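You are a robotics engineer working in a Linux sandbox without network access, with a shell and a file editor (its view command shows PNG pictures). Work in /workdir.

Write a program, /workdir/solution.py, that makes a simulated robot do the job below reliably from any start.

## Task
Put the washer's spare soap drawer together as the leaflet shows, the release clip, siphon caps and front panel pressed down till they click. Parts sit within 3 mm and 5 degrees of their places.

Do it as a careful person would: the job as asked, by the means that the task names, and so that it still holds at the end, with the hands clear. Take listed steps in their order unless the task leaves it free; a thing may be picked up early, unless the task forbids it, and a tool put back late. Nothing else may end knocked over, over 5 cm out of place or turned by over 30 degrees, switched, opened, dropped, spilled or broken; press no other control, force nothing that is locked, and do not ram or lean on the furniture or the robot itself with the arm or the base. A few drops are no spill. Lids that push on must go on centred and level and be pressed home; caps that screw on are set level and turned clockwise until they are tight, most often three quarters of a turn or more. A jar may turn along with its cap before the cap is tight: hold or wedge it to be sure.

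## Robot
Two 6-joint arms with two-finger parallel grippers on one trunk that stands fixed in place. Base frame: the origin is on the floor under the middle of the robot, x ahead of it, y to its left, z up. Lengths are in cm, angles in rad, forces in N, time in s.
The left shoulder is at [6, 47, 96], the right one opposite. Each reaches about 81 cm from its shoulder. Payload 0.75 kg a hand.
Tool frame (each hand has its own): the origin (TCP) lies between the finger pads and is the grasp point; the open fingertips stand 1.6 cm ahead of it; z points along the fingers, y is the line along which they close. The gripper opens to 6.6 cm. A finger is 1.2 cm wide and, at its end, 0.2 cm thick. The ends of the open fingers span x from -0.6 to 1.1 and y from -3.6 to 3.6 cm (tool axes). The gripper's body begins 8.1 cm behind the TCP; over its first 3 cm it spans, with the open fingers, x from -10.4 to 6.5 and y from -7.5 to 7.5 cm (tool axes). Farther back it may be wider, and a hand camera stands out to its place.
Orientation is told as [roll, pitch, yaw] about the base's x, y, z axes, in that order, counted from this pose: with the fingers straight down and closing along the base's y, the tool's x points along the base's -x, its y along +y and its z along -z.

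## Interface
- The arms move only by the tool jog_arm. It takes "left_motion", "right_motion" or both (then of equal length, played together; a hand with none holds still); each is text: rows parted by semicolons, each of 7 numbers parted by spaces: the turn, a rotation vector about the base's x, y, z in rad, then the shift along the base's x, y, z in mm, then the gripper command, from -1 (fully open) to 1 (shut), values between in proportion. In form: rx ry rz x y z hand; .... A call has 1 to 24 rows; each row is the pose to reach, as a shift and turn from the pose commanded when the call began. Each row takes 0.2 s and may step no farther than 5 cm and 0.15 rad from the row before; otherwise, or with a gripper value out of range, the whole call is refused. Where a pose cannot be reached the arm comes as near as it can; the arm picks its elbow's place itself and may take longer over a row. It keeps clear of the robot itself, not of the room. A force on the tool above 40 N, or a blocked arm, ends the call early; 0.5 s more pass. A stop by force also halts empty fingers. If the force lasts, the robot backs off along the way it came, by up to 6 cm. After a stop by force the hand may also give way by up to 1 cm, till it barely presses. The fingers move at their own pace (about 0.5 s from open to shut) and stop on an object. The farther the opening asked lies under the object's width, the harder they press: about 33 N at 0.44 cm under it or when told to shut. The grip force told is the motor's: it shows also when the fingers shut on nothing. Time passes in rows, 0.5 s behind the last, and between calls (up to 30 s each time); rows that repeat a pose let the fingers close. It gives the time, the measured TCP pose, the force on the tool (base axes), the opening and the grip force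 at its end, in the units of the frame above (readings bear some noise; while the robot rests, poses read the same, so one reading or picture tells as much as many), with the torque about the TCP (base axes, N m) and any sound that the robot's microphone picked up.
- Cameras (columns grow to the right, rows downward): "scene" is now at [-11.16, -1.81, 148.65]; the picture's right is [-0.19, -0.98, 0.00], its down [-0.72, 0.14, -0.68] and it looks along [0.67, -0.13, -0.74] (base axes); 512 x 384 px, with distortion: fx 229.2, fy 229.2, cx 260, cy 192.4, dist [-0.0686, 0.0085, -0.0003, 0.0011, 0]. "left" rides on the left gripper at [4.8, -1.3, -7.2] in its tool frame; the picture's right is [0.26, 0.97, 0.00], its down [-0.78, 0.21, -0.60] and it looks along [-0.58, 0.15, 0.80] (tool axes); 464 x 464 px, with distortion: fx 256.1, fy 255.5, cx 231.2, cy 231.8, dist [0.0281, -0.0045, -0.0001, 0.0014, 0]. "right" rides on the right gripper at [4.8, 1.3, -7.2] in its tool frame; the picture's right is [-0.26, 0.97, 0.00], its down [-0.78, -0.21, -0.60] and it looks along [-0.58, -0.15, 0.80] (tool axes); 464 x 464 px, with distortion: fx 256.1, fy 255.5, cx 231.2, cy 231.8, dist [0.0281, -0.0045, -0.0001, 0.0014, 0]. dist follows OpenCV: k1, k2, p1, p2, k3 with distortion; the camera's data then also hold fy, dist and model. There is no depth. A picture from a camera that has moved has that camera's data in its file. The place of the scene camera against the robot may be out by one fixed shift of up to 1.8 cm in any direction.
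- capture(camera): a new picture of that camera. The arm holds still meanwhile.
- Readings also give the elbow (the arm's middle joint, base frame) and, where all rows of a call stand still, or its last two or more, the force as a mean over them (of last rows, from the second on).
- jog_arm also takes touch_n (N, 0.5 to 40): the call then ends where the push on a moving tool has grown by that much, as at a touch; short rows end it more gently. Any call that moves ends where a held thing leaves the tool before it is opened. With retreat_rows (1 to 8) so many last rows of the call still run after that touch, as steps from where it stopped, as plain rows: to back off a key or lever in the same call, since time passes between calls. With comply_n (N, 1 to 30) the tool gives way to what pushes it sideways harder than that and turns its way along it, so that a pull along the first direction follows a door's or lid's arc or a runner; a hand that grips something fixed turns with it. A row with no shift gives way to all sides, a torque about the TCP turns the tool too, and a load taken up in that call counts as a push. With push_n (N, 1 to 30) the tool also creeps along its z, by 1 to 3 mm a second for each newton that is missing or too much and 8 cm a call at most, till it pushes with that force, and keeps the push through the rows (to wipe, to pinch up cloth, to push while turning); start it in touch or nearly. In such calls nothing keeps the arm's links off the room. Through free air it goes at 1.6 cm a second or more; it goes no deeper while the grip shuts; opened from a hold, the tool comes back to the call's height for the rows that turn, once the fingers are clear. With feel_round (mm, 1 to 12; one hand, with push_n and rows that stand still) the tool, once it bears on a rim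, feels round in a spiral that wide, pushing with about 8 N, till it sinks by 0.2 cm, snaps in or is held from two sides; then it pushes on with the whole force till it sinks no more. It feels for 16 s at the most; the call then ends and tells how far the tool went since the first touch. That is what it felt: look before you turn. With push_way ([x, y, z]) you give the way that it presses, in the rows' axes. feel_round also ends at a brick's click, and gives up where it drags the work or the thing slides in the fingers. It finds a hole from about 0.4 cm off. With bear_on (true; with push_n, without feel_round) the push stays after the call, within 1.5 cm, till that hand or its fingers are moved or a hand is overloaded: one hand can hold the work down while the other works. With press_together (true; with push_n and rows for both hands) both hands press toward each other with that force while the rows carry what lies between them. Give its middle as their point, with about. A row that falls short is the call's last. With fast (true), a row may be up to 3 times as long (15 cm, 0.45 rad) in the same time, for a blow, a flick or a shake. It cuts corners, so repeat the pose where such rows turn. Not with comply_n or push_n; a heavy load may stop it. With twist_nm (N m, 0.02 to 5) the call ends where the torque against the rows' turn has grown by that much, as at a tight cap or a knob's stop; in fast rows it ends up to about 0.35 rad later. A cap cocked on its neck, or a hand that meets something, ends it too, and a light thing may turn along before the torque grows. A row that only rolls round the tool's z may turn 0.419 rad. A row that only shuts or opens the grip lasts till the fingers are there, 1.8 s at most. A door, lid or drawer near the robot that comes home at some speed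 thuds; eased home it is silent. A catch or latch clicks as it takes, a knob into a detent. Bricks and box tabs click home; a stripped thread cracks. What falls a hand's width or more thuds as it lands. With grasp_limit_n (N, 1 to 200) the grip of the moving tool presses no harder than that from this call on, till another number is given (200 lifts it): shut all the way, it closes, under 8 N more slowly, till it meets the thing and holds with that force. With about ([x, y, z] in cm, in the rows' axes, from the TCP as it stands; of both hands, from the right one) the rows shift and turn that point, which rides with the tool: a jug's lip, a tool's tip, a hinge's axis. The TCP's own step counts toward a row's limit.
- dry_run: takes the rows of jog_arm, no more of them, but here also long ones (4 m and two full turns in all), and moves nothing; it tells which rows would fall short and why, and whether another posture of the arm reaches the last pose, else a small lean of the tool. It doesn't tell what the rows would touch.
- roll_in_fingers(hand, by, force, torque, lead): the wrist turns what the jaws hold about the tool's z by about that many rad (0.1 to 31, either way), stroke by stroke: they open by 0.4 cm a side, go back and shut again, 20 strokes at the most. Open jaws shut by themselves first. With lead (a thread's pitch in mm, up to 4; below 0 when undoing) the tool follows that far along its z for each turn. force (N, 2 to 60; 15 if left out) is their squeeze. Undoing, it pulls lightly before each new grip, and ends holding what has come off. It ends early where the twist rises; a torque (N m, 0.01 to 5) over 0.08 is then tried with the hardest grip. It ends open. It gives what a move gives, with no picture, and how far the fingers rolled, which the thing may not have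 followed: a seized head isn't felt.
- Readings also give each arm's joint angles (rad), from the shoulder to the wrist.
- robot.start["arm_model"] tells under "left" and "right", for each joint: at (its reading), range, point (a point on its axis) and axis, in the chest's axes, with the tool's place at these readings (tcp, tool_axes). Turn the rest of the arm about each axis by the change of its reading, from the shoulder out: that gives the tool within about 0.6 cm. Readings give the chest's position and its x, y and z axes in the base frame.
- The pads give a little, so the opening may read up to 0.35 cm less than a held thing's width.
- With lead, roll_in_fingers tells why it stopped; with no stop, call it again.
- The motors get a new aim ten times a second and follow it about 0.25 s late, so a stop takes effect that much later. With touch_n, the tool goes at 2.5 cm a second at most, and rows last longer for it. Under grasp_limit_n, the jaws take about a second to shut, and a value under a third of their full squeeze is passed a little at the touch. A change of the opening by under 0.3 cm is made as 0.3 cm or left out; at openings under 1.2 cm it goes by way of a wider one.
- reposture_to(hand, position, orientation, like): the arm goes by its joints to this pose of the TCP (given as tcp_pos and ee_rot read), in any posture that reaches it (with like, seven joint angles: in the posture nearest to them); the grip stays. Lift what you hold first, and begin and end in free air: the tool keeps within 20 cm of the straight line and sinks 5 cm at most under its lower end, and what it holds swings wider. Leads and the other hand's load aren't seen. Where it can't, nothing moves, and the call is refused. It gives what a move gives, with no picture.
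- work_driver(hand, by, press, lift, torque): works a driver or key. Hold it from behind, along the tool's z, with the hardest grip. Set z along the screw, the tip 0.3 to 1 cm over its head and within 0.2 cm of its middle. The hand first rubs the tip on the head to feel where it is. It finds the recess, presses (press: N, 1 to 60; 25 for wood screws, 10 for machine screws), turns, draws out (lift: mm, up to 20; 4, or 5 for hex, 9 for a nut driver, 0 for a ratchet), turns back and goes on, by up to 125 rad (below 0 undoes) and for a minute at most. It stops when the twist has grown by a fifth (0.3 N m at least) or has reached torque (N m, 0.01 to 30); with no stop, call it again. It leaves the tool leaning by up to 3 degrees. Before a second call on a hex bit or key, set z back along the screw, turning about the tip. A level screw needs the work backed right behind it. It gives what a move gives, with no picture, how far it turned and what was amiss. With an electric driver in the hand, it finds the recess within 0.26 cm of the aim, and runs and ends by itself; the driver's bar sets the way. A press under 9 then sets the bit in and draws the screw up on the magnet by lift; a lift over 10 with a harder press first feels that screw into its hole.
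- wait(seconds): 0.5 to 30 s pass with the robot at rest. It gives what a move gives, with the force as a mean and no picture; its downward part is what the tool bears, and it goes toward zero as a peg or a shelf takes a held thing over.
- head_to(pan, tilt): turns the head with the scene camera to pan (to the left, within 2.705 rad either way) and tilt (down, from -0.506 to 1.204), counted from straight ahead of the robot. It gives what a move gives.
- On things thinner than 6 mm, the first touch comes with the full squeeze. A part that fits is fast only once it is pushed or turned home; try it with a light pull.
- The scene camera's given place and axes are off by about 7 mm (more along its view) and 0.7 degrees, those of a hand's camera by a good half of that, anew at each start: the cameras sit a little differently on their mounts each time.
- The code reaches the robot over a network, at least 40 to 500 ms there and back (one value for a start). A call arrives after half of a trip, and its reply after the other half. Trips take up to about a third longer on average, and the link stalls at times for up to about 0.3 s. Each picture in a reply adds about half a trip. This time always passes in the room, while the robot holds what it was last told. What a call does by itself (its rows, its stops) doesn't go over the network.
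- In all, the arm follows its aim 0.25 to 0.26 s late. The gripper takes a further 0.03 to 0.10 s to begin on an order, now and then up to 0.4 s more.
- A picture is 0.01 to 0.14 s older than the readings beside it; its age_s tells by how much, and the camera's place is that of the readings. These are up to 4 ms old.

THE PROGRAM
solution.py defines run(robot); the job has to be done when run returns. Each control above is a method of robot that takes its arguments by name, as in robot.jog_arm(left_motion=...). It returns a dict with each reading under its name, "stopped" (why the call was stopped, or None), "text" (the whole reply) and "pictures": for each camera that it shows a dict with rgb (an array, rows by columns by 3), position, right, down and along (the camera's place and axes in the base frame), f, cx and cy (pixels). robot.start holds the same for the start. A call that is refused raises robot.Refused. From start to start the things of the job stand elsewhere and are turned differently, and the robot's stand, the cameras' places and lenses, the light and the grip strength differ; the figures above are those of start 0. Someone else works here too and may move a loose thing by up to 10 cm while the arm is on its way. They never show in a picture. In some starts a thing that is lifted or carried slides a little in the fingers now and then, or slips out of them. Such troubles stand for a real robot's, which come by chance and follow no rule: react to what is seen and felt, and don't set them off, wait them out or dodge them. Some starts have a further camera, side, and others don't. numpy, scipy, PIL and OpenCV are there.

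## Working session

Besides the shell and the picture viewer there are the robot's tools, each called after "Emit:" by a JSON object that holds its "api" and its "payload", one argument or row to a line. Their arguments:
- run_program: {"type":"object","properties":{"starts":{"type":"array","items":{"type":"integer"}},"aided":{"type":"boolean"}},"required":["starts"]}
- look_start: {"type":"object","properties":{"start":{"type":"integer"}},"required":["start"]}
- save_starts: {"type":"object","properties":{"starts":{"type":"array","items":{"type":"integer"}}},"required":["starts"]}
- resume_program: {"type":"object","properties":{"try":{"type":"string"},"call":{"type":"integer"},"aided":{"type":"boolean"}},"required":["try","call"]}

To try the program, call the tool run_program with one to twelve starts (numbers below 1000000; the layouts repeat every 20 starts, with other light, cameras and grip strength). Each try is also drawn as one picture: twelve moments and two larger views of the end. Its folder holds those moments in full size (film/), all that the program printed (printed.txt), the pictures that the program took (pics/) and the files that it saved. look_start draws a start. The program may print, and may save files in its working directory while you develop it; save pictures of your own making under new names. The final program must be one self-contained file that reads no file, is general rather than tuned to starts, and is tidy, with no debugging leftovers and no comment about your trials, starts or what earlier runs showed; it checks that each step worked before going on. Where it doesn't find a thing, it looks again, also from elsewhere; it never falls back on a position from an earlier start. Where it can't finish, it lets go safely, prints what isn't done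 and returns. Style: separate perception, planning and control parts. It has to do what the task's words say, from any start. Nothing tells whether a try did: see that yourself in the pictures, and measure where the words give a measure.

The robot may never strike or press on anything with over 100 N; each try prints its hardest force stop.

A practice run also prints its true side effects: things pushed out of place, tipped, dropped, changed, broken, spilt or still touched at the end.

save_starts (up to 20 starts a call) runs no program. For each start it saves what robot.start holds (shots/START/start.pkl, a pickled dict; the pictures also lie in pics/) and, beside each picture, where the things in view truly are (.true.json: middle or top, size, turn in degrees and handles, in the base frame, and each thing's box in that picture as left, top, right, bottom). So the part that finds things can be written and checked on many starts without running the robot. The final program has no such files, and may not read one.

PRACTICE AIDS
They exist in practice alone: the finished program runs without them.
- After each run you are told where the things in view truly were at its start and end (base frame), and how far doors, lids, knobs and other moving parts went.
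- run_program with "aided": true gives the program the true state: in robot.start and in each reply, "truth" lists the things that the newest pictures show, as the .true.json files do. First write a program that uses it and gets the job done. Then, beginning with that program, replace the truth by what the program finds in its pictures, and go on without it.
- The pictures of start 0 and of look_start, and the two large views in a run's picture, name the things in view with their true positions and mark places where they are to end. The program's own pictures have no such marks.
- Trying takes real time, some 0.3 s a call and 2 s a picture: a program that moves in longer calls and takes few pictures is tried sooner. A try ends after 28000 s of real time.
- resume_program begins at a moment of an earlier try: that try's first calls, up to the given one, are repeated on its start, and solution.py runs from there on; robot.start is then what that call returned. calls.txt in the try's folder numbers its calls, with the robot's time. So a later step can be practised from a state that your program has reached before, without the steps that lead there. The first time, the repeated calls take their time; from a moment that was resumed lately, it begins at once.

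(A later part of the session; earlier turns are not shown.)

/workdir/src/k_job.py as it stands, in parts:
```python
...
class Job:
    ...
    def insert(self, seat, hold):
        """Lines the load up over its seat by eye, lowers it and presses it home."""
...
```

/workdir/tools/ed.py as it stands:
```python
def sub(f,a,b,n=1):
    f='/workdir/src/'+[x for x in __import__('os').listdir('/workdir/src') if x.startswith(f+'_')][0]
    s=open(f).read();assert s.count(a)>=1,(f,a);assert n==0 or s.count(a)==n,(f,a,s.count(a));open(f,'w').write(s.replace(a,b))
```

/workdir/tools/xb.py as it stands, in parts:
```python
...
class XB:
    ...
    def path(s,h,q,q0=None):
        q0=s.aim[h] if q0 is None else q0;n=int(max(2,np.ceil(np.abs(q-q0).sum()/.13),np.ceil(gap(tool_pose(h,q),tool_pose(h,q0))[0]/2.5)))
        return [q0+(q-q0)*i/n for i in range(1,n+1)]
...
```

```bash
cd /workdir && cat src/j_control.py
```

```text
# ======================================================================================
# Control: one arm with soft, sticky joints
# ======================================================================================

SAG = np.array([0, 22, 6, 0, 1, 0]) * 1e-3           # where joints come to rest beyond their aim,
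DRAG = np.array([2, 15, 6, 4, 3, 3]) * 1e-3          # and how far they trail it
STIFFNESS = np.array([150, 280, 260, 40, 115, 20])   # N m per rad
JOINT_ENDS = np.array([3.04, 1.21, 3.09, 3.04, 2.19, 3.04])
BACK_OFF = np.array([12, -45, -25, 30, 40, 25]) * 1e-3


class Stopped(Exception):
    """A move ended early, or was refused."""


class Link:
    """The robot, its latest reply, and the clicks it has heard."""

    def __init__(self, robot):
        self.robot, self.reply, self.clicks = robot, robot.start, 0

    def call(self, name, **arguments):
        try:
            reply = getattr(self.robot, name)(**arguments)
        except self.robot.Refused as refusal:
            raise Stopped(str(refusal)) from None
        self.clicks += any(sound in str(reply.get("heard")) for sound in ("snap", "click"))
        if "left_tcp_pos" in reply:
            self.reply = reply
        return reply


class Gauge:
    """Judges a pose of the tool by how far points that ride on it miss their places.
    play: the miss that is allowed along each of the axes."""

    def __init__(self, points, play, axes=np.eye(3)):
        self.points, self.scale = np.reshape(points, (-1, 3)), axes / play

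    def misfit(self, pose, goal):
        return np.linalg.norm(carry(pose - goal, self.points) @ self.scale, axis=1).max()


class Arm:
    def __init__(self, link, side, model):
        self.link, self.side, self.model = link, side, model
        self.aim = self.angles
        self.adrift = True                  # whether the aim is only roughly known
        self.ways = np.ones(6)              # the way each joint last moved
        self.asked_opening = WIDEST

    @property
    def angles(self):
        return joint_angles(self.side, read_pose(self.side, self.link.reply))

    @property
    def pose(self):
        return self.model.tool(self.angles)

    @property
    def opening(self):
        return self.link.reply[self.side + "_width"]

    @property
    def force(self):
        return np.array(self.link.reply[self.side + "_ft_force"])

    def reach(self, pose):
        angles = self.model.angles(pose)
        if not np.isfinite(angles).all():
            raise Stopped("a pose lies out of the arm's reach")
        return angles

    def play(self, aims):
        """Sends joint aims, one for each row or more where the step is long."""
        grip = np.clip(1 - 2 * self.asked_opening / WIDEST, -1, 1)
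        steps = [self.aim]
        for aim in aims:
            length, angle = gap(tool_pose(self.side, steps[-1]), tool_pose(self.side, aim))
            steps += list(np.linspace(steps[-1], aim, 2 + int(max(length / 4, angle / 0.135)))[1:])
        for first in range(1, len(steps), 24):
            origin = tool_pose(self.side, self.aim)
            poses = [tool_pose(self.side, aim) for aim in steps[first:first + 24]]
            rows = [(*turn_of(pose @ inverse(origin)), *(10 * (pose - origin)[:3, 3]), grip) for pose in poses]
            motion = "; ".join(" ".join(f"{value:.5f}" for value in row) for row in rows)
            reply = self.link.call("jog_arm", **{self.side + "_motion": motion})
            self.aim = steps[first + len(rows) - 1]
            self.adrift |= "out of reach" in reply["text"]
            if reply["stopped"]:
                self.aim, self.adrift = self.angles, True
                raise Stopped(reply["stopped"])

    def follow(self, path, pace=2.5):
        """Goes along joint angles at up to `pace` cm a row, easing in and out, with the aim
        set off so that sag and friction cancel."""
        path = np.array(path)
        poses = [tool_pose(self.side, angles) for angles in path]
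        lengths = [np.hypot(*(np.array(gap(a, b)) * (1, 20))) + 1e-6 for a, b in zip(poses, poses[1:])]
        marks = np.r_[0, np.cumsum(lengths)]
        speeds = np.minimum(1, np.arange(1, int(marks[-1] / pace) + 3) / 3)
        speeds = np.r_[np.minimum(speeds, speeds[::-1]), 0.1]
        places = np.cumsum(speeds) / speeds.sum() * marks[-1]
        rows = np.column_stack([np.interp(places, marks, joint) for joint in path.T])
        aims, turned_at = [], path[0]
        for angles in rows:
            moved = angles - turned_at
            self.ways = np.where(np.abs(moved) > 0.003, np.sign(moved), self.ways)
            turned_at = np.where(moved * self.ways > 0, angles, turned_at)
            aims.append(angles - SAG + DRAG * self.ways)
        self.play(aims)

    def slide(self, pose, pace=1.2):
        """Goes in a straight line, as far as the arm reaches."""
        start = self.pose
        path = self.model.angles(np.array([between(start, pose, share) for share in np.linspace(0, 1, 9)]))
        path = list(itertools.takewhile(lambda angles: np.all(np.abs(angles - path[0]) < 1.5), path))
        self.follow(path + path[-1:], pace)

    def anchor(self, angles):
        """Makes the aim known again, by a move to angles that are close by."""
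        aim = angles - SAG
        pose = tool_pose(self.side, aim)
        orientation = Rotation.from_matrix(pose[:3, :3] @ FINGERS_DOWN).as_euler("xyz")
        like = np.insert(aim * mirror(self.side), 2, 0)
        with contextlib.suppress(Stopped):
            self.link.call("reposture_to", hand=self.side, position=pose[:3, 3].tolist(),
                           orientation=orientation.tolist(), like=like.tolist())
            self.aim, self.adrift = aim, False

    def settle(self, pose, gauge):
        """Brings the tool to a pose, as closely as the gauge asks. Small steps stick, so each
        try backs all joints off and eases them in again."""
        goal = self.reach(pose)
        moves = jacobian(self.model.frames(goal), carry(pose, gauge.points.mean(axis=0)))[3:5]
        signs = np.array([(a, 1, b, c, d, 1) for a, b, c, d in itertools.product(BOTH, repeat=4) if b > 0 or a > 0])
        back_off = min(signs * BACK_OFF, key=lambda off: np.linalg.norm(moves @ (off * (1, 0.35, 1, 1, 1, 1))) + 10 * off[2])
        self.ways = -np.sign(back_off)
        aim = goal - SAG + DRAG * self.ways * (1, 1, 0.3, 0.7, 0.5, 0.5)
        for attempt in range(14):
            self.play([aim + share * back_off for share in (0.6, 1, 1, 0.5, 0.2, 0.07, 0, 0)])
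            if gauge.misfit(self.pose, pose) < 1 + 0.1 * max(0, attempt - 5):
                break
            aim = aim - (self.angles - goal) * max(0.2, 1 / (attempt + 1.4))
        TRACE("   settle", attempt + 1, round(gauge.misfit(self.pose, pose), 1))

    def shift(self, by):
        """Moves the aim by a short way, keeping what it is set off by."""
        step = self.reach(shifted(self.pose, by)) - self.angles
        self.play([self.aim + 0.6 * step, self.aim + step])

    def lower(self, pose, point):
        """Sinks straight to a pose in short steps, steering a point that rides on the tool.
        Ends early where the tool is held up. Returns the miss."""
        target, lag = carry(pose, point), 0.0
        for _ in range(30):
            miss = carry(self.pose, point) - target
            if miss[2] < 0.08 or lag > 0.55:
                break
            step = np.clip(miss[2], 0.12, 0.5)
            aside = 0.4 * miss[:2] * (np.linalg.norm(miss[:2]) > 0.06)
            self.shift((*-aside, -step))
            lag = max(0, lag + step - miss[2] + (carry(self.pose, point) - target)[2])
            TRACE("   ", carry(self.pose, point) - target, round(lag, 2), self.force)
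        return miss

    def rise(self, height):
        self.slide(shifted(self.pose, height * Z))

    def press(self, point, forces):
        """Presses straight down at a point that rides on the tool, with each force in turn till
        something clicks, and eases off. The joints are aimed past where they stand by as much
        as they give under that force. Returns whether a click was heard."""
        frames = self.model.frames(self.angles)
        give = -jacobian(frames, carry(frames[-1], point))[5] / 100 / STIFFNESS
        rest, clicks = self.angles - SAG + DRAG * (0, 1, 0, 0, 0, 0), self.link.clicks
        with contextlib.suppress(Stopped):
            for force in forces:
                aim = np.minimum(rest + force * give, JOINT_ENDS)
                self.play([(self.aim + aim) / 2, aim, aim])
                TRACE("  press", force, carry(self.pose, point) - carry(frames[-1] @ self.model.wrist, point), self.force, aim[1].round(3))
                if self.link.clicks > clicks:
                    break
        self.relax()
        return self.link.clicks > clicks

    def relax(self):
        """Aims at where the arm stands, so that it bears on nothing."""
        aim = self.angles - SAG + DRAG * (0, 0.3, 0, 0, 0, 0)
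        self.play([(self.aim + aim) / 2, aim])

    def set_opening(self, opening):
        self.asked_opening = opening
        self.play([self.aim])
```

```bash
cd /workdir && cat src/k_job.py
```

```text
# ======================================================================================
# The job
# ======================================================================================

OUTWARD = {"left": 1, "right": -1}
FIRM, GENTLE = (14, 24, 34, 44, 56), (6,)           # forces for parts that click, and for the others
SHUT = 0.08                                         # the opening that fingers with nothing between them stay under
PAST_THE_LOAD = np.array([0, -0.5, 1])              # where a camera sees past what its hand holds


class Setback(Exception):
    """A step did not go as planned; the things are looked at anew."""


class Job:
    def __init__(self, robot):
        self.link, self.world = Link(robot), World()
        self.arms = {side: Arm(self.link, side, ArmModel(side, GIVEN_MOUNT[side])) for side in SIDES}
        self.eyes = Eyes(self.link, self.arms, self.world)
        self.busy = set(SIDES)              # the arms that are not parked
        self.arm = self.arms["left"]        # the arm that moved last
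        self.load = self.grip = None        # the part in its hand, and the grasp that it has on it
        self.taken = None                   # the hold with which that part was taken
        self.shunned = []                   # the sides and grasps that have failed

    @property
    def held(self):
        """The load's pose in the tool's frame."""
        return inverse(self.grip.pose)

    # ---- getting about

    def outline(self, arm):
        """Points on a hand and on what it holds, in the tool's frame."""
        points = hand_points(round(max(arm.opening, arm.asked_opening), 1))
        return np.concatenate([points, carry(self.held, self.load.kind.skin)]) if self.load else points

    def travel(self, arm, goal, parking=False):
        """Takes a hand, with what it holds, over everything to the goal's joint angles."""
        if not parking:
            for side in self.busy - {arm.side}:
                self.park(self.arms[side])
            self.busy.add(arm.side)
        self.arm = arm
        path = arched_path(self.world, arm.model, arm.angles, goal, self.outline(arm), [self.load])
        if path is None:
            raise Setback("there is no free way")
        arm.follow(path, 2.5 if self.load else 3.5)
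        if arm.adrift:
            arm.anchor(goal)

    def park(self, arm):
        self.travel(arm, joint_angles(arm.side, frame((26, 38 * OUTWARD[arm.side], 103), FINGERS_DOWN)), parking=True)
        self.busy.discard(arm.side)

    def lift(self, least=HOVER):
        """Takes the hand straight up till it is clear."""
        height = self.world.lift_needed(carry(self.arm.pose, self.outline(self.arm)), [self.load], least)
        if height:
            self.arm.rise(height)

    def look(self):
        view = self.eyes.look(self.arm)
        if self.load:
            self.load.pose = view.tool @ self.held
        return view

    def look_at(self, target, distance, unlike=(), arms=None, **options):
        """A view of the target from the first arm that can give one, in a list; else an empty list."""
        nearest = sorted(self.arms.values(), key=lambda arm: np.linalg.norm(target - SHOULDER[arm.side]) - 10 * (arm is self.arm))
        for arm in [self.arm] if self.load else arms or nearest:
            points = self.outline(arm) if self.load else hand_points(WIDEST)
            goal = choose_viewpoint(self.world.without([self.load]), arm.model, points, np.array(target, float), distance,
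                                    arm.angles, [view.pose for view in unlike], PAST_THE_LOAD if self.load else Z, **options)
            if goal is not None:
                arm.asked_opening = 0 if self.load else WIDEST
                with contextlib.suppress(Setback, Stopped):
                    self.travel(arm, goal)
                    return [self.look()]
        return []

    # ---- finding things

    def survey(self):
        """Each hand looks at the body and round it from several sides."""
        world, views = self.world, []
        for side, arm in self.arms.items():
            own, out = [], OUTWARD[side]
            for x, y in ((46, 5 + 4 * out), (42, 20 * out), (50, -5 * out), (32, 0), (52, 28 * out)):
                if world.body.pose is None:
                    for view in self.look_at((x, y, world.table), 32, own, [arm]):
                        self.eyes.note_body(view)
                        own.append(view)
            if world.body.pose is None:
                raise Setback("the drawer's body is not to be seen")
            for number, (x, y, distance) in enumerate(((-4, 3, 30), (-14, 14, 26), (2, 16, 26), (-14, 2, 26), (0, 0, 22),
                                                       (-4, 8, 24), (-6, 0, 26), (-4, 6, 28), (-6, 4, 24), (-3, 3, 26))):
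                if number < 6 or sum(sighting[0] == side for sighting in self.eyes.sightings) < 6:
                    for view in self.look_at(world.body.middle + (x, y * out, 0), distance, own, [arm]):
                        self.eyes.note_body(view)
                        own.append(view)
            views += own
        self.eyes.calibrate(views)
        self.eyes.find_parts(views, remap=True)
        self.search_parts(12, views, remap=True)

    def search_body(self):
        world, views = self.world, []
        for x, y, distance in ((-3, 0, 27), (0, 0, 32), (-4, 9, 28), (-4, -9, 28), (-12, 0, 28), (3, 0, 24)):
            if world.body_in_doubt:
                for view in self.look_at(world.body.middle + (x, y, 0), distance, views):
                    self.eyes.find_body(view)
                    views.append(view)
                    TRACE("body search", world.body_in_doubt, world.body.pose[:3, 3])
        if world.body_in_doubt:
            raise Setback("the drawer's body is not to be seen")

    def search_parts(self, looks, views=(), remap=False):
        """Looks, each time where least has been seen, till all parts are found."""
        world, views = self.world, list(views)
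        for _ in range(looks):
            missing = [part for part in world.parts if part.pose is None]
            if not missing:
                return
            spot = least_seen(world, views, missing[0].last_seen)
            TRACE("search", [part.name for part in missing], spot)
            views += self.look_at(spot, 22, views[-2:], elevations=(1.15, 1.4)) or self.look_at(spot, 26, views[-2:])
            if len(views) > 2:
                self.eyes.find_parts(views, remap)

    # ---- taking and placing

    def hover(self, thing, hold):
        """Goes above a hold, and makes sure that the thing stands as it was planned with."""
        arm, world = self.arms[hold.side], self.world
        arm.asked_opening = hold.opening
        self.travel(arm, arm.reach(shifted(hold.tool, HOVER * Z)))
        view = self.look()
        there = thing is world.body or self.eyes.confirm(thing, view)
        self.eyes.review(view, thing)
        if thing is world.body:
            self.eyes.track_body(view)
        if not there:
            thing.lose()
            raise Setback(f"the {thing.name} is no longer there")
        shift, angle = thing.kind.gap(thing.pose, hold.pose)
        if shift > 0.6 or angle > 0.15 or world.body_in_doubt:
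            raise Setback(f"things stand otherwise at the {thing.name}")

    def close_on(self, thing, hold):
        """From above a hold, goes down and shuts the fingers on a thing. Returns whether they hold something."""
        arm = self.arm
        thing.pose = thing.pose @ hold.twin
        tool = thing.pose @ hold.grasp.pose
        arm.settle(shifted(tool, HOVER * Z), Gauge(PINCH, (0.15, 0.15, 0.4)))
        miss = arm.lower(tool, PINCH)
        if miss[2] < 0.5:
            arm.set_opening(0)
        TRACE("  grasp", miss, "opening", arm.opening, hold.grasp.width)
        return miss[2] < 0.5 and arm.opening > SHUT

    def pick(self, part, hold):
        self.hover(part, hold)
        if self.close_on(part, hold) and abs(self.arm.opening - hold.grasp.width + 0.1) < 0.35:
            view = self.look()
            fit = self.eyes.refit(part, view, part.pose)[1]
            TRACE("  taken", round(fit.share, 2), carry(fit.pose - part.pose, part.kind.shape.middle))
            if fit.share > 0.25:
                self.load, self.grip, self.taken = part, Grasp(inverse(fit.pose) @ view.tool, hold.grasp.width), hold
                part.views = []
                return self.lift()
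        self.shunned.append((hold.side, hold.grasp))
        self.let_go(hold.opening)
        part.lose()
        raise Setback(f"the {part.name} is not in the fingers")

    def let_go(self, opening, rise=HOVER):
        self.load = None
        self.arm.set_opening(opening)
        self.lift(rise)

    def look_at_load(self):
        """A view in which the load's pose in the fingers has been found anew."""
        view, part = self.look(), self.load
        held = self.eyes.track_held(part, view, self.held)
        if held is None or self.arm.opening < self.grip.width - 0.5:
            raise Setback(f"the {part.name} is not seen in the fingers")
        self.grip, part.pose = Grasp(inverse(held), self.grip.width), view.tool @ held
        return view

    def set_down(self, hold):
        arm, part = self.arm, self.load

        def tool(height):
            return shifted(hold.pose @ hold.twin, height * Z) @ self.grip.pose

        self.travel(arm, arm.reach(tool(HOVER)))
        self.eyes.review(self.look_at_load(), part)
        middle = carry(self.held, part.kind.shape.middle)
        arm.settle(tool(1.2), Gauge(middle, (0.25, 0.25, 0.4)))
        miss = arm.lower(tool(-0.1), middle)
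        TRACE("  down", miss)
        arm.relax()
        part.pose = part.kind.rested(arm.pose @ self.held, self.world.table)
        self.let_go(hold.opening)

    def insert(self, seat, hold):
        """Lines the load up over its seat by eye, lowers it and presses it home."""
        arm, part, world = self.arm, self.load, self.world

        def tool(offset):
            return world.home(seat) @ frame(offset) @ hold.twin @ self.grip.pose

        def gauge():
            return Gauge(carry(self.held, part.kind.ends), seat.play, world.body.pose[:3, :3])

        def look():
            if not self.eyes.track_body(self.look_at_load()):
                raise Setback("the drawer's body is no longer there")
            TRACE("  miss", (inverse(world.home(seat)) @ part.pose)[:3, 3], np.degrees(turn_of(inverse(world.home(seat)) @ part.pose @ inverse(hold.twin))))

        self.travel(arm, arm.reach(tool((seat.guided + 2.5) * Z)))
        look()
        for aside in np.outer((1, 1, 1.8, 0.3), seat.aside):
            for _ in range(4):
                mouth = aside + (seat.guided + 0.45) * Z
                arm.settle(tool(mouth), gauge())
                look()
                if gauge().misfit(arm.pose, tool(mouth)) < 1.4:
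                    break
            hold = Hold(arm.side, self.grip, world.home(seat), hold.twin)
            if np.isinf(room_at_seat(world.clearance_without(part), world.table, hold, seat, margin=0.03)):
                raise Setback(f"the {part.name} sits askew in the fingers")
            arm.lower(tool(aside + (hold.drop + 0.15) * Z), self.held[:3, 3])
            arm.relax()
            look()
            height = (part.pose - world.home(seat))[2, 3]
            if height < hold.drop + 0.5:
                break
            TRACE("  blocked")
            arm.rise(seat.guided + 1 - height)
        else:
            raise Setback(f"the {part.name} does not go in")
        if not hold.drop:
            part.clicked = arm.press(self.held[:3, 3], FIRM if part.kind.clicks else GENTLE)
        part.seat, part.pose = seat, world.home(seat)
        TRACE("  clicked", part.clicked, "drop", hold.drop)
        self.let_go(self.grip.loose, max(HOVER, seat.guided + 1 - hold.drop))

    def move(self, part, holds, seat=None):
        """Carries out the first two holds of a chain."""
        TRACE(part.name, [(hold.side[0], round(57.3 * tilt(hold.tool)), hold.grasp.width) for hold in holds], "t", self.link.reply["time_s"])
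        self.pick(part, holds[0])
        if seat and len(holds) == 2:
            self.insert(seat, holds[1])
        else:
            self.set_down(holds[1])

    # ---- making room

    def put_aside(self, part, keep_out):
        holds, _ = Transfer(self.world, self.eyes.models, part, keep_out=keep_out, shunned=self.shunned).plan()
        if not holds:
            raise Setback(f"there is no room for the {part.name}")
        self.move(part, holds)

    def slide(self, slide):
        """Clears the way, or if it is clear draws a thing over the table."""
        world, thing = self.world, slide.thing
        TRACE("slide", thing.name, (slide.poses[-1] - slide.poses[0])[:2, 3], np.degrees(gap(slide.poses[-1], slide.poses[0])[1]).round())
        if slide.blockers:
            return self.put_aside(slide.blockers[0], slide.distance)
        self.hover(thing, slide.hold)
        arm = self.arm
        try:
            if self.close_on(thing, slide.hold):
                grasp = inverse(thing.pose) @ arm.pose
                arm.follow([arm.reach(pose @ grasp) for pose in slide.poses], 0.8)
                arm.relax()
                world.move(thing, thing.kind.rested(arm.pose @ inverse(grasp), world.table))
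        finally:
            world.doubt(thing)
            self.let_go(slide.hold.opening)

    def make_room(self, part):
        """For a part that the hands do not get at: moves what hinders them, or the part itself."""
        world, models = self.world, self.eyes.models
        hand, slide = room_wanted(world, models, part), None
        if hand is not None:
            for other in world.loose:
                if other is not part and other.kind.shape.clearance(carry(inverse(other.pose), hand), 2) < 1:
                    return self.put_aside(other, lambda points: np.linalg.norm(points - part.middle[:2], axis=-1) - 9)
            if world.clearance(hand, [part]) < 1:
                slide = plan_slide(world, models, hand)
        slide = slide or plan_drag(world, models, part)
        if not slide:
            part.lose()
            raise Setback(f"no hand gets at the {part.name}")
        self.slide(slide)

    # ---- checking

    def seen_at_home(self, part, views):
        """Whether the views show a part at home; None if they do not show it in its seat at all."""
        found = self.eyes.seating(part, views) if views else None
        if found is None:
            return None
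        shift, angle = part.kind.gap(found, frame())
        TRACE("  seating", part.name, found[:3, 3], round(np.degrees(angle), 1))
        at_home = shift < 0.25 and angle < 0.06
        part.pose = self.world.home(part.seat) @ (frame() if at_home else found)
        return at_home

    def check_seating(self, part):
        """Whether a part sits at home, seen from where the hand is and then from elsewhere."""
        world, views = self.world, []
        for attempt in range(3):
            target = carry(world.home(part.seat), part.kind.shape.middle + 2 * Z)
            new = self.look_at(target, 17, views, elevations=(0.7, 0.95), without=[part, world.body]) if attempt else [self.look()]
            views += [view for view in new if self.eyes.track_body(view)]
            at_home = self.seen_at_home(part, views)
            if at_home:
                return True
        if world.body_in_doubt:
            raise Setback("the drawer's body is no longer there")
        if at_home is None and not part.clicked:
            part.lose()
            raise Setback(f"the {part.name} is not in its seat")
        return False

    def press_home(self, part):
        """Presses a part down with the shut fingers."""
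        world = self.world
        choice = choose_press(world, self.eyes.models, part)
        if choice is None:
            return
        arm, before = self.arms[choice[0]], world.body.pose
        arm.asked_opening = 0
        self.travel(arm, arm.reach(shifted(choice[1], HOVER * Z)))
        if not self.eyes.track_body(self.look()):
            raise Setback("the drawer's body is no longer there")
        tool = world.body.pose @ inverse(before) @ choice[1]
        arm.settle(shifted(tool, 1.2 * Z), Gauge(TIP, (0.08, 0.08, 0.3)))
        miss = arm.lower(shifted(tool, -(part.pose - world.home(part.seat))[2, 3] * Z), TIP)
        part.clicked |= arm.press(TIP, FIRM if part.kind.clicks else GENTLE)
        TRACE("  fingertip", miss, "clicked", part.clicked)
        self.lift()

    def secure(self, part):
        """Sees to it that a part in its seat is home. One that stays high is to be put in anew."""
        for presses_left in (2, 1, 0):
            seated = self.check_seating(part)
            if (seated and (part.clicked or not part.kind.clicks)) or ((seated or part.clicked) and not presses_left):
                return
            if presses_left:
                self.press_home(part)
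        part.seat = None
        raise Setback(f"the {part.name} stays above its seat")

    def inspect(self):
        """Looks the whole drawer over. Returns the seats whose parts are not seen at home."""
        world, views = self.world, []
        for target in ((0, -7, 5), (3, -3, 5), (-2, 4, 3)):
            new = self.look_at(carry(world.body.pose, target), 22, views, elevations=(0.95, 1.2), without=world.drawer)
            views += [view for view in new if self.eyes.track_body(view)]
        return [seat for seat in SEATS if not self.seen_at_home(world.occupant(seat), views)]

    # ---- the leaflet's steps

    def recover(self):
        """Gets the hand clear and empty after a setback."""
        arm, part = self.arm, self.load
        if part and arm.opening < max(self.grip.width - 0.5, SHUT):
            part.pose, self.load = arm.pose @ self.held, None
            part.lose()
        self.lift(0)
        with contextlib.suppress(Setback):
            self.search_body()
        if self.load:
            part.pose = arm.pose @ self.held
            holds, _ = Transfer(self.world, self.eyes.models, part, grip=(arm.side, self.grip)).plan()
            self.set_down(holds[1] if holds else self.taken)

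    def advance(self, seat):
        """Does the next thing towards filling a seat."""
        world = self.world
        self.search_body()
        self.search_parts(4 if any(part.kind is seat.kind for part in world.loose) else 12)
        slide = plan_slide(world, self.eyes.models)
        if slide:
            return self.slide(slide)
        plans = [(part, *Transfer(world, self.eyes.models, part, seat, shunned=self.shunned).plan())
                 for part in world.loose if part.kind is seat.kind]
        if not plans:
            raise Setback(f"no {seat.name} is to be seen")
        part, holds, _ = min(plans, key=lambda plan: plan[2])
        if holds:
            self.move(part, holds, seat)
        else:
            self.make_room(part)

    def fill(self, seat):
        """Works at one of the leaflet's steps till its part is home."""
        setbacks, shaken = 0, False
        for _ in range(20):
            try:
                if shaken:
                    self.recover()
                    shaken = False
                if self.world.occupant(seat):
                    return self.secure(self.world.occupant(seat))
                self.advance(seat)
            except (Setback, Stopped) as trouble:
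                print(f"{seat.name}: {trouble}")
                setbacks, shaken = setbacks + 1, True
                if setbacks > 6:
                    break
        raise Setback(f"the {seat.name} could not be put in")

    def withdraw(self):
        """Puts down what is still held, and takes both hands away."""
        with contextlib.suppress(Setback, Stopped):
            if self.load:
                self.recover()
        for arm in sorted(self.arms.values(), key=lambda arm: arm is not self.arm):
            with contextlib.suppress(Setback, Stopped):
                self.park(arm)


def run(robot):
    job, to_do = Job(robot), list(SEATS)
    try:
        job.survey()
        for last_round in (False, True):
            while to_do:
                job.fill(to_do[0])
                to_do.pop(0)
            if not last_round:
                to_do = job.inspect()
    except (Setback, Stopped) as trouble:
        print(f"Stopping: {trouble}. Not done: {', '.join(seat.name for seat in to_do)}.")
    job.withdraw()
```

```bash
cd /workdir && cat tools/ed.py tools/mk.sh tools/rec.py tools/tr.sh; cat /tmp/t26.py; cat tools/plansim.py
```

```text
def sub(f,a,b,n=1):
    f='/workdir/src/'+[x for x in __import__('os').listdir('/workdir/src') if x.startswith(f+'_')][0]
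    s=open(f).read();assert s.count(a)>=1,(f,a);assert n==0 or s.count(a)==n,(f,a,s.count(a));open(f,'w').write(s.replace(a,b))
cd /workdir; cat src/*.py "$@" tools/rec.py > solution.py; python3 -c "import ast;ast.parse(open('solution.py').read())"


# ---- development only: records every call and reply
import pickle as _pickle, time as _time, traceback as _tb
np.set_printoptions(precision=2, suppress=True, linewidth=200)
class _Rec:
    def __init__(s, robot):
        s._r = robot; s.start = robot.start; s.Refused = robot.Refused; s.log = [("start", {}, robot.start)]
    def __getattr__(s, name):
        def call(**k):
            try:
                o = getattr(s._r, name)(**k)
            except s.Refused as e:
                s.log.append((name, k, str(e))); raise
            s.log.append((name, k, o))
            if o.get("heard") or o.get("stopped") or "out of reach" in o["text"]: TRACE("#", len(s.log) - 1, name, o.get("heard"), o.get("stopped"), "out of reach" in o["text"])
            if name == "capture": TRACE("#", len(s.log) - 1, "pic")
            return o
        return call
_run = run
def run(robot):
    r = _Rec(robot); t = _time.process_time()
    try:
        _run(r)
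    except Exception:
        print(_tb.format_exc()[-1500:])
    finally:
        _pickle.dump(r.log, open("rec.pkl", "wb"))
        print("calls", len(r.log), "pics", sum(n == "capture" for n, _, _ in r.log), "cpu %.0f" % (_time.process_time() - t))
_lines = []
def TRACE(*a):
    _lines.append(" ".join(str(x) for x in a))
def SAY(*a):
    TRACE(*a)
_print = print
def print(*a):
    TRACE("!!", *a); _print(*a)
_run2 = run
def run(robot):
    try:
        _run2(robot)
    finally:
        open("trace.txt", "w").write("\n".join(_lines))
#!/bin/sh
# tr.sh run [from-pattern] : condensed trace
grep -v "^    \[\|held 0\|pic$\|  fits\|  body \|   settle" /workdir/runs/$1/trace.txt | cut -c1-125 | awk -v pat="$2" '$0~pat{p=1} p'
exec(open('/workdir/tools/plansim.py').read().split("if __name__")[0])
M={h:ArmModel(h,GIVEN_MOUNT[h]) for h in SIDES}
for k in map(int,sys.argv[1:]):
    w=true_world(3);p=w.parts[k]
    for j,o in enumerate(w.parts):
        if j<k:o.seat=SEATS[j];o.pose=w.home(o.seat)
        elif j>k:o.pose=None
    for rest in p.kind.rests[1:]:
        s=''
        for yaw,at in ((0.3,(38,-12)),(1.9,(45,-15)),(4,(32,-5))):
            p.pose=shifted(turn(Z*yaw)@rest,(*at,74));t=time.time();ch,c=Transfer(w,M,p,SEATS[k]).plan();s+=f' {c:.1f}{desc(ch)} {time.time()-t:.0f}s'
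        print(p.name[:8],rest[2,:3].round(),s,flush=True)
exec(open('/workdir/tools/sv.py').read())
class G:
    leaflet=66
    def __init__(s,y):s.y=y
    def room(s,p):return np.minimum.reduce([p[...,0]-21,s.leaflet-p[...,0],p[...,1]-s.y+28,s.y+26-p[...,1]])
    def clearance(s,p):return np.hypot(np.maximum(s.y+26-p[:,1],0),np.maximum(p[:,2]-78.8,0)).min()
def true_world(n):
    w=true_things(n)
    D=[t for f in sorted(glob.glob(f'/workdir/shots/{n}/pics/*.true.json')) for t in json.load(open(f))['things']]
    y=min(t['centre'][1] for t in D if 'box' in t['name'] or 'tin' in t['name'])
    w.ground=G(y-3.5-26);w.ground.leaflet=max(66,w.body.pose[0,3]+13);return w
def desc(ch):return '['+' '.join(f'{h.side[0]}{np.degrees(tilt(h.tool)):.0f}' for h in ch)+(f' w{ch[-1].grasp.width:.1f} d{ch[-1].drop}' if ch else '')+']'
def simulate(w,M,brief=False):
    s='';ok=True
    def park(b,ko):
        ch,c=Transfer(w,M,b,keep_out=ko).plan()
        if ch:b.pose=ch[-1].pose
        return f' aside {b.name[:4]}'+desc(ch),bool(ch)
    def doslide(sl):
        if sl.blockers:return park(sl.blockers[0],sl.distance)
        d=(sl.poses[-1]-sl.poses[0])[:2,3];t=f' SLIDE {sl.thing.name[:4]} {d} {np.degrees(turn_of(sl.poses[-1]@inverse(sl.poses[0]))[2]):.0f} {desc([sl.hold])}'
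        w.move(sl.thing,sl.poses[-1]);return t,True
    for seat in SEATS:
        for it in range(12):
            sl=plan_slide(w,M)
            if sl:t,ok=doslide(sl)
            else:
                part,ch,c=min([(p,*Transfer(w,M,p,seat).plan()) for p in w.loose if p.kind is seat.kind],key=lambda p:p[2])
                if ch:
                    if not brief:s+=f' {seat.name[:4]} {c:.1f}{desc(ch)};'
                    part.pose=w.home(seat);part.seat=seat;break
                hand=room_wanted(w,M,part);t,ok=f' NOHOLD {part.name} {part.middle} {part.pose[2,2]:.0f} body {w.body.middle}',False
                o=[] if hand is None else [o for o in w.loose if o is not part and o.kind.shape.clearance(carry(inverse(o.pose),hand),2)<1]
                if o:t,ok=park(o[0],lambda p:np.linalg.norm(p-part.middle[:2],axis=-1)-9)
                else:
                    sl=(plan_slide(w,M,hand) if hand is not None and w.clearance(hand,[part])<1 else None) or plan_drag(w,M,part)
                    if sl:t,ok=doslide(sl)
                t=' ROOM'+t
            s+=t
            if not ok:return s+' FAIL'
        else:return s+' LOOP FAIL'
    return s
def teleport(w,rng,lay=False):
    for k in range(500):
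        if k%50==0:t=w.things[rng.integers(8)] if not lay else w.parts[rng.integers(7)]
        a=rng.uniform(0,6.3);d=rng.uniform(3,10);m=t.middle
        P=turn(Z*rng.uniform(-.4,.4),m+(d*np.cos(a),d*np.sin(a),0))@frame(-m)@t.pose
        if lay:P=shifted(turn(Z*rng.uniform(0,6.3))@t.kind.rests[rng.integers(1,len(t.kind.rests))],(*carry(P,t.kind.shape.middle)[:2],74))
        if w.room(carry(P,t.kind.skin)[:,:2],[t]).min()>1 and min(np.linalg.norm(carry(P,t.kind.shape.middle)-SHOULDER[h]) for h in SIDES)<77:
            w.move(t,P);return f'{t.name[:8]}->{t.middle[:2]} up{P[2,:3].round()}'
if __name__=='__main__':
    M={h:ArmModel(h,GIVEN_MOUNT[h]) for h in SIDES}
    for n in map(int,sys.argv[1:]):
        t=time.time();w=true_world(n%20);note=teleport(w,np.random.default_rng(n),n>=1000) if n>=20 else ''
        s=simulate(w,M,n>=20);print(n,note,s,f'{time.time()-t:.0f}s',flush=True)
```

```bash
cd /workdir && export OMP_NUM_THREADS=1 && python3 - <<'E'
import sys; sys.path.insert(0,'/workdir/tools')
from ed import sub
sub('c','''               ((0, 0, 1.1), Z, 2.2, 0.5)]''','''               ((0, 0, 1.1), Z, 2.2, 0.5), ((0, 0, 0.8), X, 2.4, 2.0), ((0, 0, 0.8), Y, 3.2, 2.0)]''')
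E
python3 /tmp/t26.py 1 & 
(python3 tools/plansim.py 0 1 2 3 4 5 6 7 8 9 > /tmp/p0.txt &  python3 tools/plansim.py 10 11 12 13 14 15 16 17 18 19 > /tmp/p1.txt; wait); wait; cat /tmp/p0.txt /tmp/p1.txt | cut -c1-400
```

```text
release  [0. 1. 0.]  4.6[r40 r50 l30 l30 w2.4 d0.0] 2s 5.5[r0 r0 l50 l40 w2.4 d0.0] 2s 5.5[r0 r0 l50 l40 w2.4 d0.0] 3s
release  [-1.  0.  0.]  5.7[r0 r0 l50 l40 w3.2 d0.0] 1s 5.9[r0 r0 l50 l40 w3.2 d0.0] 2s 5.9[l10 l10 l50 l40 w3.2 d0.0] 2s
release  [ 0.  0. -1.]  8.2[r40 r50 l50 l40 w2.4 d0.0] 3s 8.7[r40 r50 l50 l40 w3.2 d0.0] 2s 8.6[r50 r40 l50 l40 w2.4 d0.0] 3s
0   dete 0.1[l10 l10 w1.4 d0.0]; rele 7.0[r20 r20 l30 l30 w2.4 d0.0]; soft 0.2[l0 l0 w4.3 d0.25]; blea 1.1[r10 r10 w4.3 d1.5]; soft 0.4[l20 l20 w1.8 d0.0]; blea 5.4[r20 r20 r30 r60 w1.8 d0.0]; fron 0.1[l0 l0 w1.4 d0.0]; 17s
1   dete 0.0[l0 l0 w1.4 d0.0]; SLIDE draw [-3.  3.] -24 [l0 w0.3 d0.0] rele 2.9[r20 r20 l20 l20 w2.4 d0.0]; soft 0.5[l10 l10 w4.3 d0.25]; blea 2.8[l30 l30 w0.3 d0.5]; soft 3.9[r30 r60 l10 l10 w1.8 d0.0]; blea 4.0[r30 r60 l20 l20 w1.8 d0.0]; fron 5.5[r35 r60 l10 l10 w1.4 d0.0]; 12s
2   dete 0.7[l20 l20 w3.2 d0.0]; rele 4.0[r10 r10 l30 l30 w3.2 d0.0]; soft 0.2[l0 l0 w4.3 d0.25]; blea 2.3[l10 l10 w0.3 d1.5]; soft 0.8[r30 r30 w1.8 d0.0]; blea 5.1[r0 r0 r30 r60 w1.8 d0.0]; fron 0.1[l0 l0 w1.4 d0.0]; 8s
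3   dete 0.1[l10 l10 w1.4 d0.0]; rele 4.0[r20 r20 l30 l30 w2.4 d0.0]; soft 0.2[l0 l0 w4.3 d0.25]; blea 1.3[l10 l10 w4.3 d1.5]; soft 0.9[r30 r30 w1.8 d0.0]; blea 0.4[r20 r20 w1.8 d0.0]; fron 0.0[l0 l0 w1.4 d0.0]; 2s
4   dete 1.0[l30 l30 w1.4 d0.0]; rele 0.7[r20 r20 w3.2 d0.0]; soft 3.8[l0 l0 l30 l30 w4.3 d0.5]; blea 5.9[r0 r0 l30 l30 w4.3 d1.75]; soft 0.9[r30 r30 w1.8 d0.0]; blea 7.3[r0 r0 r30 r60 r40 r40 w1.8 d0.0]; fron 5.1[r0 r0 r40 r40 w1.4 d0.0]; 10s
5   dete 0.4[l10 l10 w1.4 d0.0]; rele 5.1[r20 r20 l40 l40 w2.4 d0.0]; soft 0.3[l10 l10 w4.3 d0.25]; blea 1.6[r20 r20 w4.3 d1.5]; soft 0.2[l10 l10 w1.8 d0.0]; blea 0.4[r20 r20 w1.8 d0.0]; fron 0.0[l0 l0 w1.4 d0.0]; 3s
6   dete 0.0[l0 l0 w1.4 d0.0]; rele 3.5[r20 r20 l20 l20 w2.4 d0.0]; soft 1.7[l0 l0 w4.3 d0.25]; blea 1.7[r20 r20 w4.3 d1.5]; soft 2.0[r40 r40 w1.8 d0.0]; blea 5.3[r0 r0 r30 r60 w1.8 d0.0]; fron 0.3[l10 l10 w1.4 d0.0]; 8s
7   dete 0.6[l20 l20 w1.4 d0.0]; rele 13.3[r30 r30 l0 l0 l50 l50 w2.4 d0.0]; soft 0.5[l10 l10 w4.3 d0.25]; blea 1.1[r10 r10 w4.3 d1.5]; soft 0.5[r20 r20 w1.8 d0.0]; blea 5.1[r0 r0 r30 r60 w1.8 d0.0]; fron 0.1[r10 r10 w1.4 d0.0]; 9s
8   aside fron[r5 r5 w1.9 d0.0] SLIDE draw [-12.    4.5] 0 [l20 w0.3 d0.0] dete 0.3[l0 l0 w3.2 d0.0]; rele 6.4[r10 r10 l20 l20 w2.4 d0.0]; soft 0.3[l0 l0 w4.3 d0.25]; blea 1.2[r10 r10 w4.3 d1.5]; soft 0.5[r20 r20 w1.8 d0.0]; blea 0.1[r10 r10 w1.8 d0.0]; fron 4.7[r45 r50 r20 r20 w1.4 d0.0]; 21s
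9   dete 3.0[l30 l30 w3.2 d0.0]; rele 1.6[r30 r30 w3.2 d0.0]; soft 1.1[l0 l0 w4.3 d0.25]; blea 1.3[l10 l10 w4.3 d1.5]; soft 1.1[l30 l30 w1.8 d0.0]; blea 1.7[r40 r40 w1.8 d0.0]; fron 0.0[l0 l0 w1.4 d0.0]; 2s
10   aside siph[r0 r0 w1.8 d0.0] SLIDE draw [-1.5 -3. ] 12 [r20 w0.3 d0.0] dete 1.1[l30 l30 w1.4 d0.0]; rele 4.9[r20 r20 r40 r40 w2.4 d0.0]; soft 3.7[l10 l10 r10 r10 w4.3 d0.25]; blea 1.0[r0 r0 w4.3 d1.5]; soft 0.2[r10 r10 w1.8 d0.0]; blea 0.0[r0 r0 w1.8 d0.0]; fron 0.1[r10 r10 w1.4 d0.0]; 34s
11   dete 4.9[l0 l0 r40 r40 w1.4 d0.0]; rele 3.8[r10 r10 r20 r20 w3.2 d0.0]; soft 0.9[l20 l20 w4.3 d0.5]; blea 3.3[r40 r40 w4.3 d1.75]; soft 1.5[r30 r30 w1.8 d0.0]; blea 0.9[r30 r30 w1.8 d0.0]; fron 0.8[l10 l10 w1.4 d0.0]; 3s
12   dete 0.0[l0 l0 w1.4 d0.0]; rele 5.6[r30 r30 l30 l30 w3.2 d0.0]; soft 0.2[l0 l0 w4.3 d0.25]; blea 2.4[l10 l10 w0.3 d1.5]; soft 1.7[l40 l40 w1.8 d0.0]; blea 5.4[r10 r10 r30 r60 w1.8 d0.0]; fron 0.1[l0 l0 w1.4 d0.0]; 7s
13   dete 0.5[l20 l20 w1.4 d0.0]; rele 11.4[r10 r10 l10 l10 l50 l50 w2.4 d0.0]; soft 2.1[l10 l10 w0.3 d1.25]; blea 1.4[r10 r10 w4.3 d1.5]; soft 0.6[r20 r20 w1.8 d0.0]; blea 0.1[r10 r10 w1.8 d0.0]; fron 0.1[l0 l0 w1.4 d0.0]; 4s
14   dete 0.8[l20 l20 w3.2 d0.0]; rele 3.9[r10 r10 r30 r30 w3.2 d0.0]; soft 0.4[l10 l10 w4.3 d0.25]; blea 1.2[r10 r10 w4.3 d1.5]; soft 0.3[r10 r10 w1.8 d0.0]; blea 0.0[r0 r0 w1.8 d0.0]; fron 0.3[r10 r10 w1.4 d0.0]; 3s
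15   dete 0.0[l0 l0 w1.4 d0.0]; ROOM SLIDE draw [0. 6.] 0 [l0 w0.3 d0.0] rele 2.1[l40 l40 w3.2 d0.0]; soft 0.4[l10 l10 w4.3 d0.25]; blea 1.5[l20 l20 w4.3 d1.5]; soft 0.1[l10 l10 w1.8 d0.0]; blea 6.5[l30 l30 r30 r60 l10 l10 w1.8 d0.0]; fron 4.6[l35 l60 l0 l0 w1.4 d0.0]; 13s
16   dete 0.1[l10 l10 w1.4 d0.0]; rele 5.0[r10 r10 l20 l20 w2.4 d0.0]; soft 0.2[l0 l0 w4.3 d0.25]; blea 1.5[r20 r20 w4.3 d1.5]; soft 0.9[r30 r30 w1.8 d0.0]; blea 0.3[r10 r10 w1.8 d0.0]; fron 0.0[l0 l0 w1.4 d0.0]; 3s
17   dete 7.1[l50 l50 w3.2 d0.0]; rele 5.8[r0 r0 r40 r40 w2.4 d0.0]; soft 1.7[r30 r30 w4.3 d0.5]; blea 1.1[r0 r0 w4.3 d1.5]; soft 0.3[r10 r10 w1.8 d0.0]; blea 0.0[r0 r0 w1.8 d0.0]; fron 7.1[l5 l5 r45 r50 r0 r0 w1.4 d0.0]; 3s
18   SLIDE draw [-3.  -1.5] -24 [l20 w0.3 d0.0] dete 4.1[l40 l40 w3.2 d0.0]; rele 1.5[r30 r30 w3.2 d0.0]; soft 1.5[l10 l10 w4.3 d0.25]; blea 1.9[r10 r10 w4.3 d1.5]; soft 0.7[r20 r20 w1.8 d0.0]; blea 0.1[r10 r10 w1.8 d0.0]; fron 7.1[l5 l5 l45 l50 l0 l0 w1.4 d0.0]; 11s
19   dete 0.0[l0 l0 w1.4 d0.0]; rele 4.2[r20 r20 l30 l30 w2.4 d0.0]; soft 1.2[l20 l20 w4.3 d0.5]; blea 5.8[r0 r0 l30 l30 w0.3 d0.5]; soft 0.9[l30 l30 w1.8 d0.0]; blea 5.9[r0 r0 r30 r60 w1.8 d0.0]; fron 6.2[l45 l50 r20 r20 w1.4 d0.0]; 6s
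```

```bash
cd /workdir && sh tools/mk.sh && df -h /workdir | tail -1 && du -sh runs
```

```text
/dev/vda        252G  4.2G   78G   6% /
1.5G	runs
```

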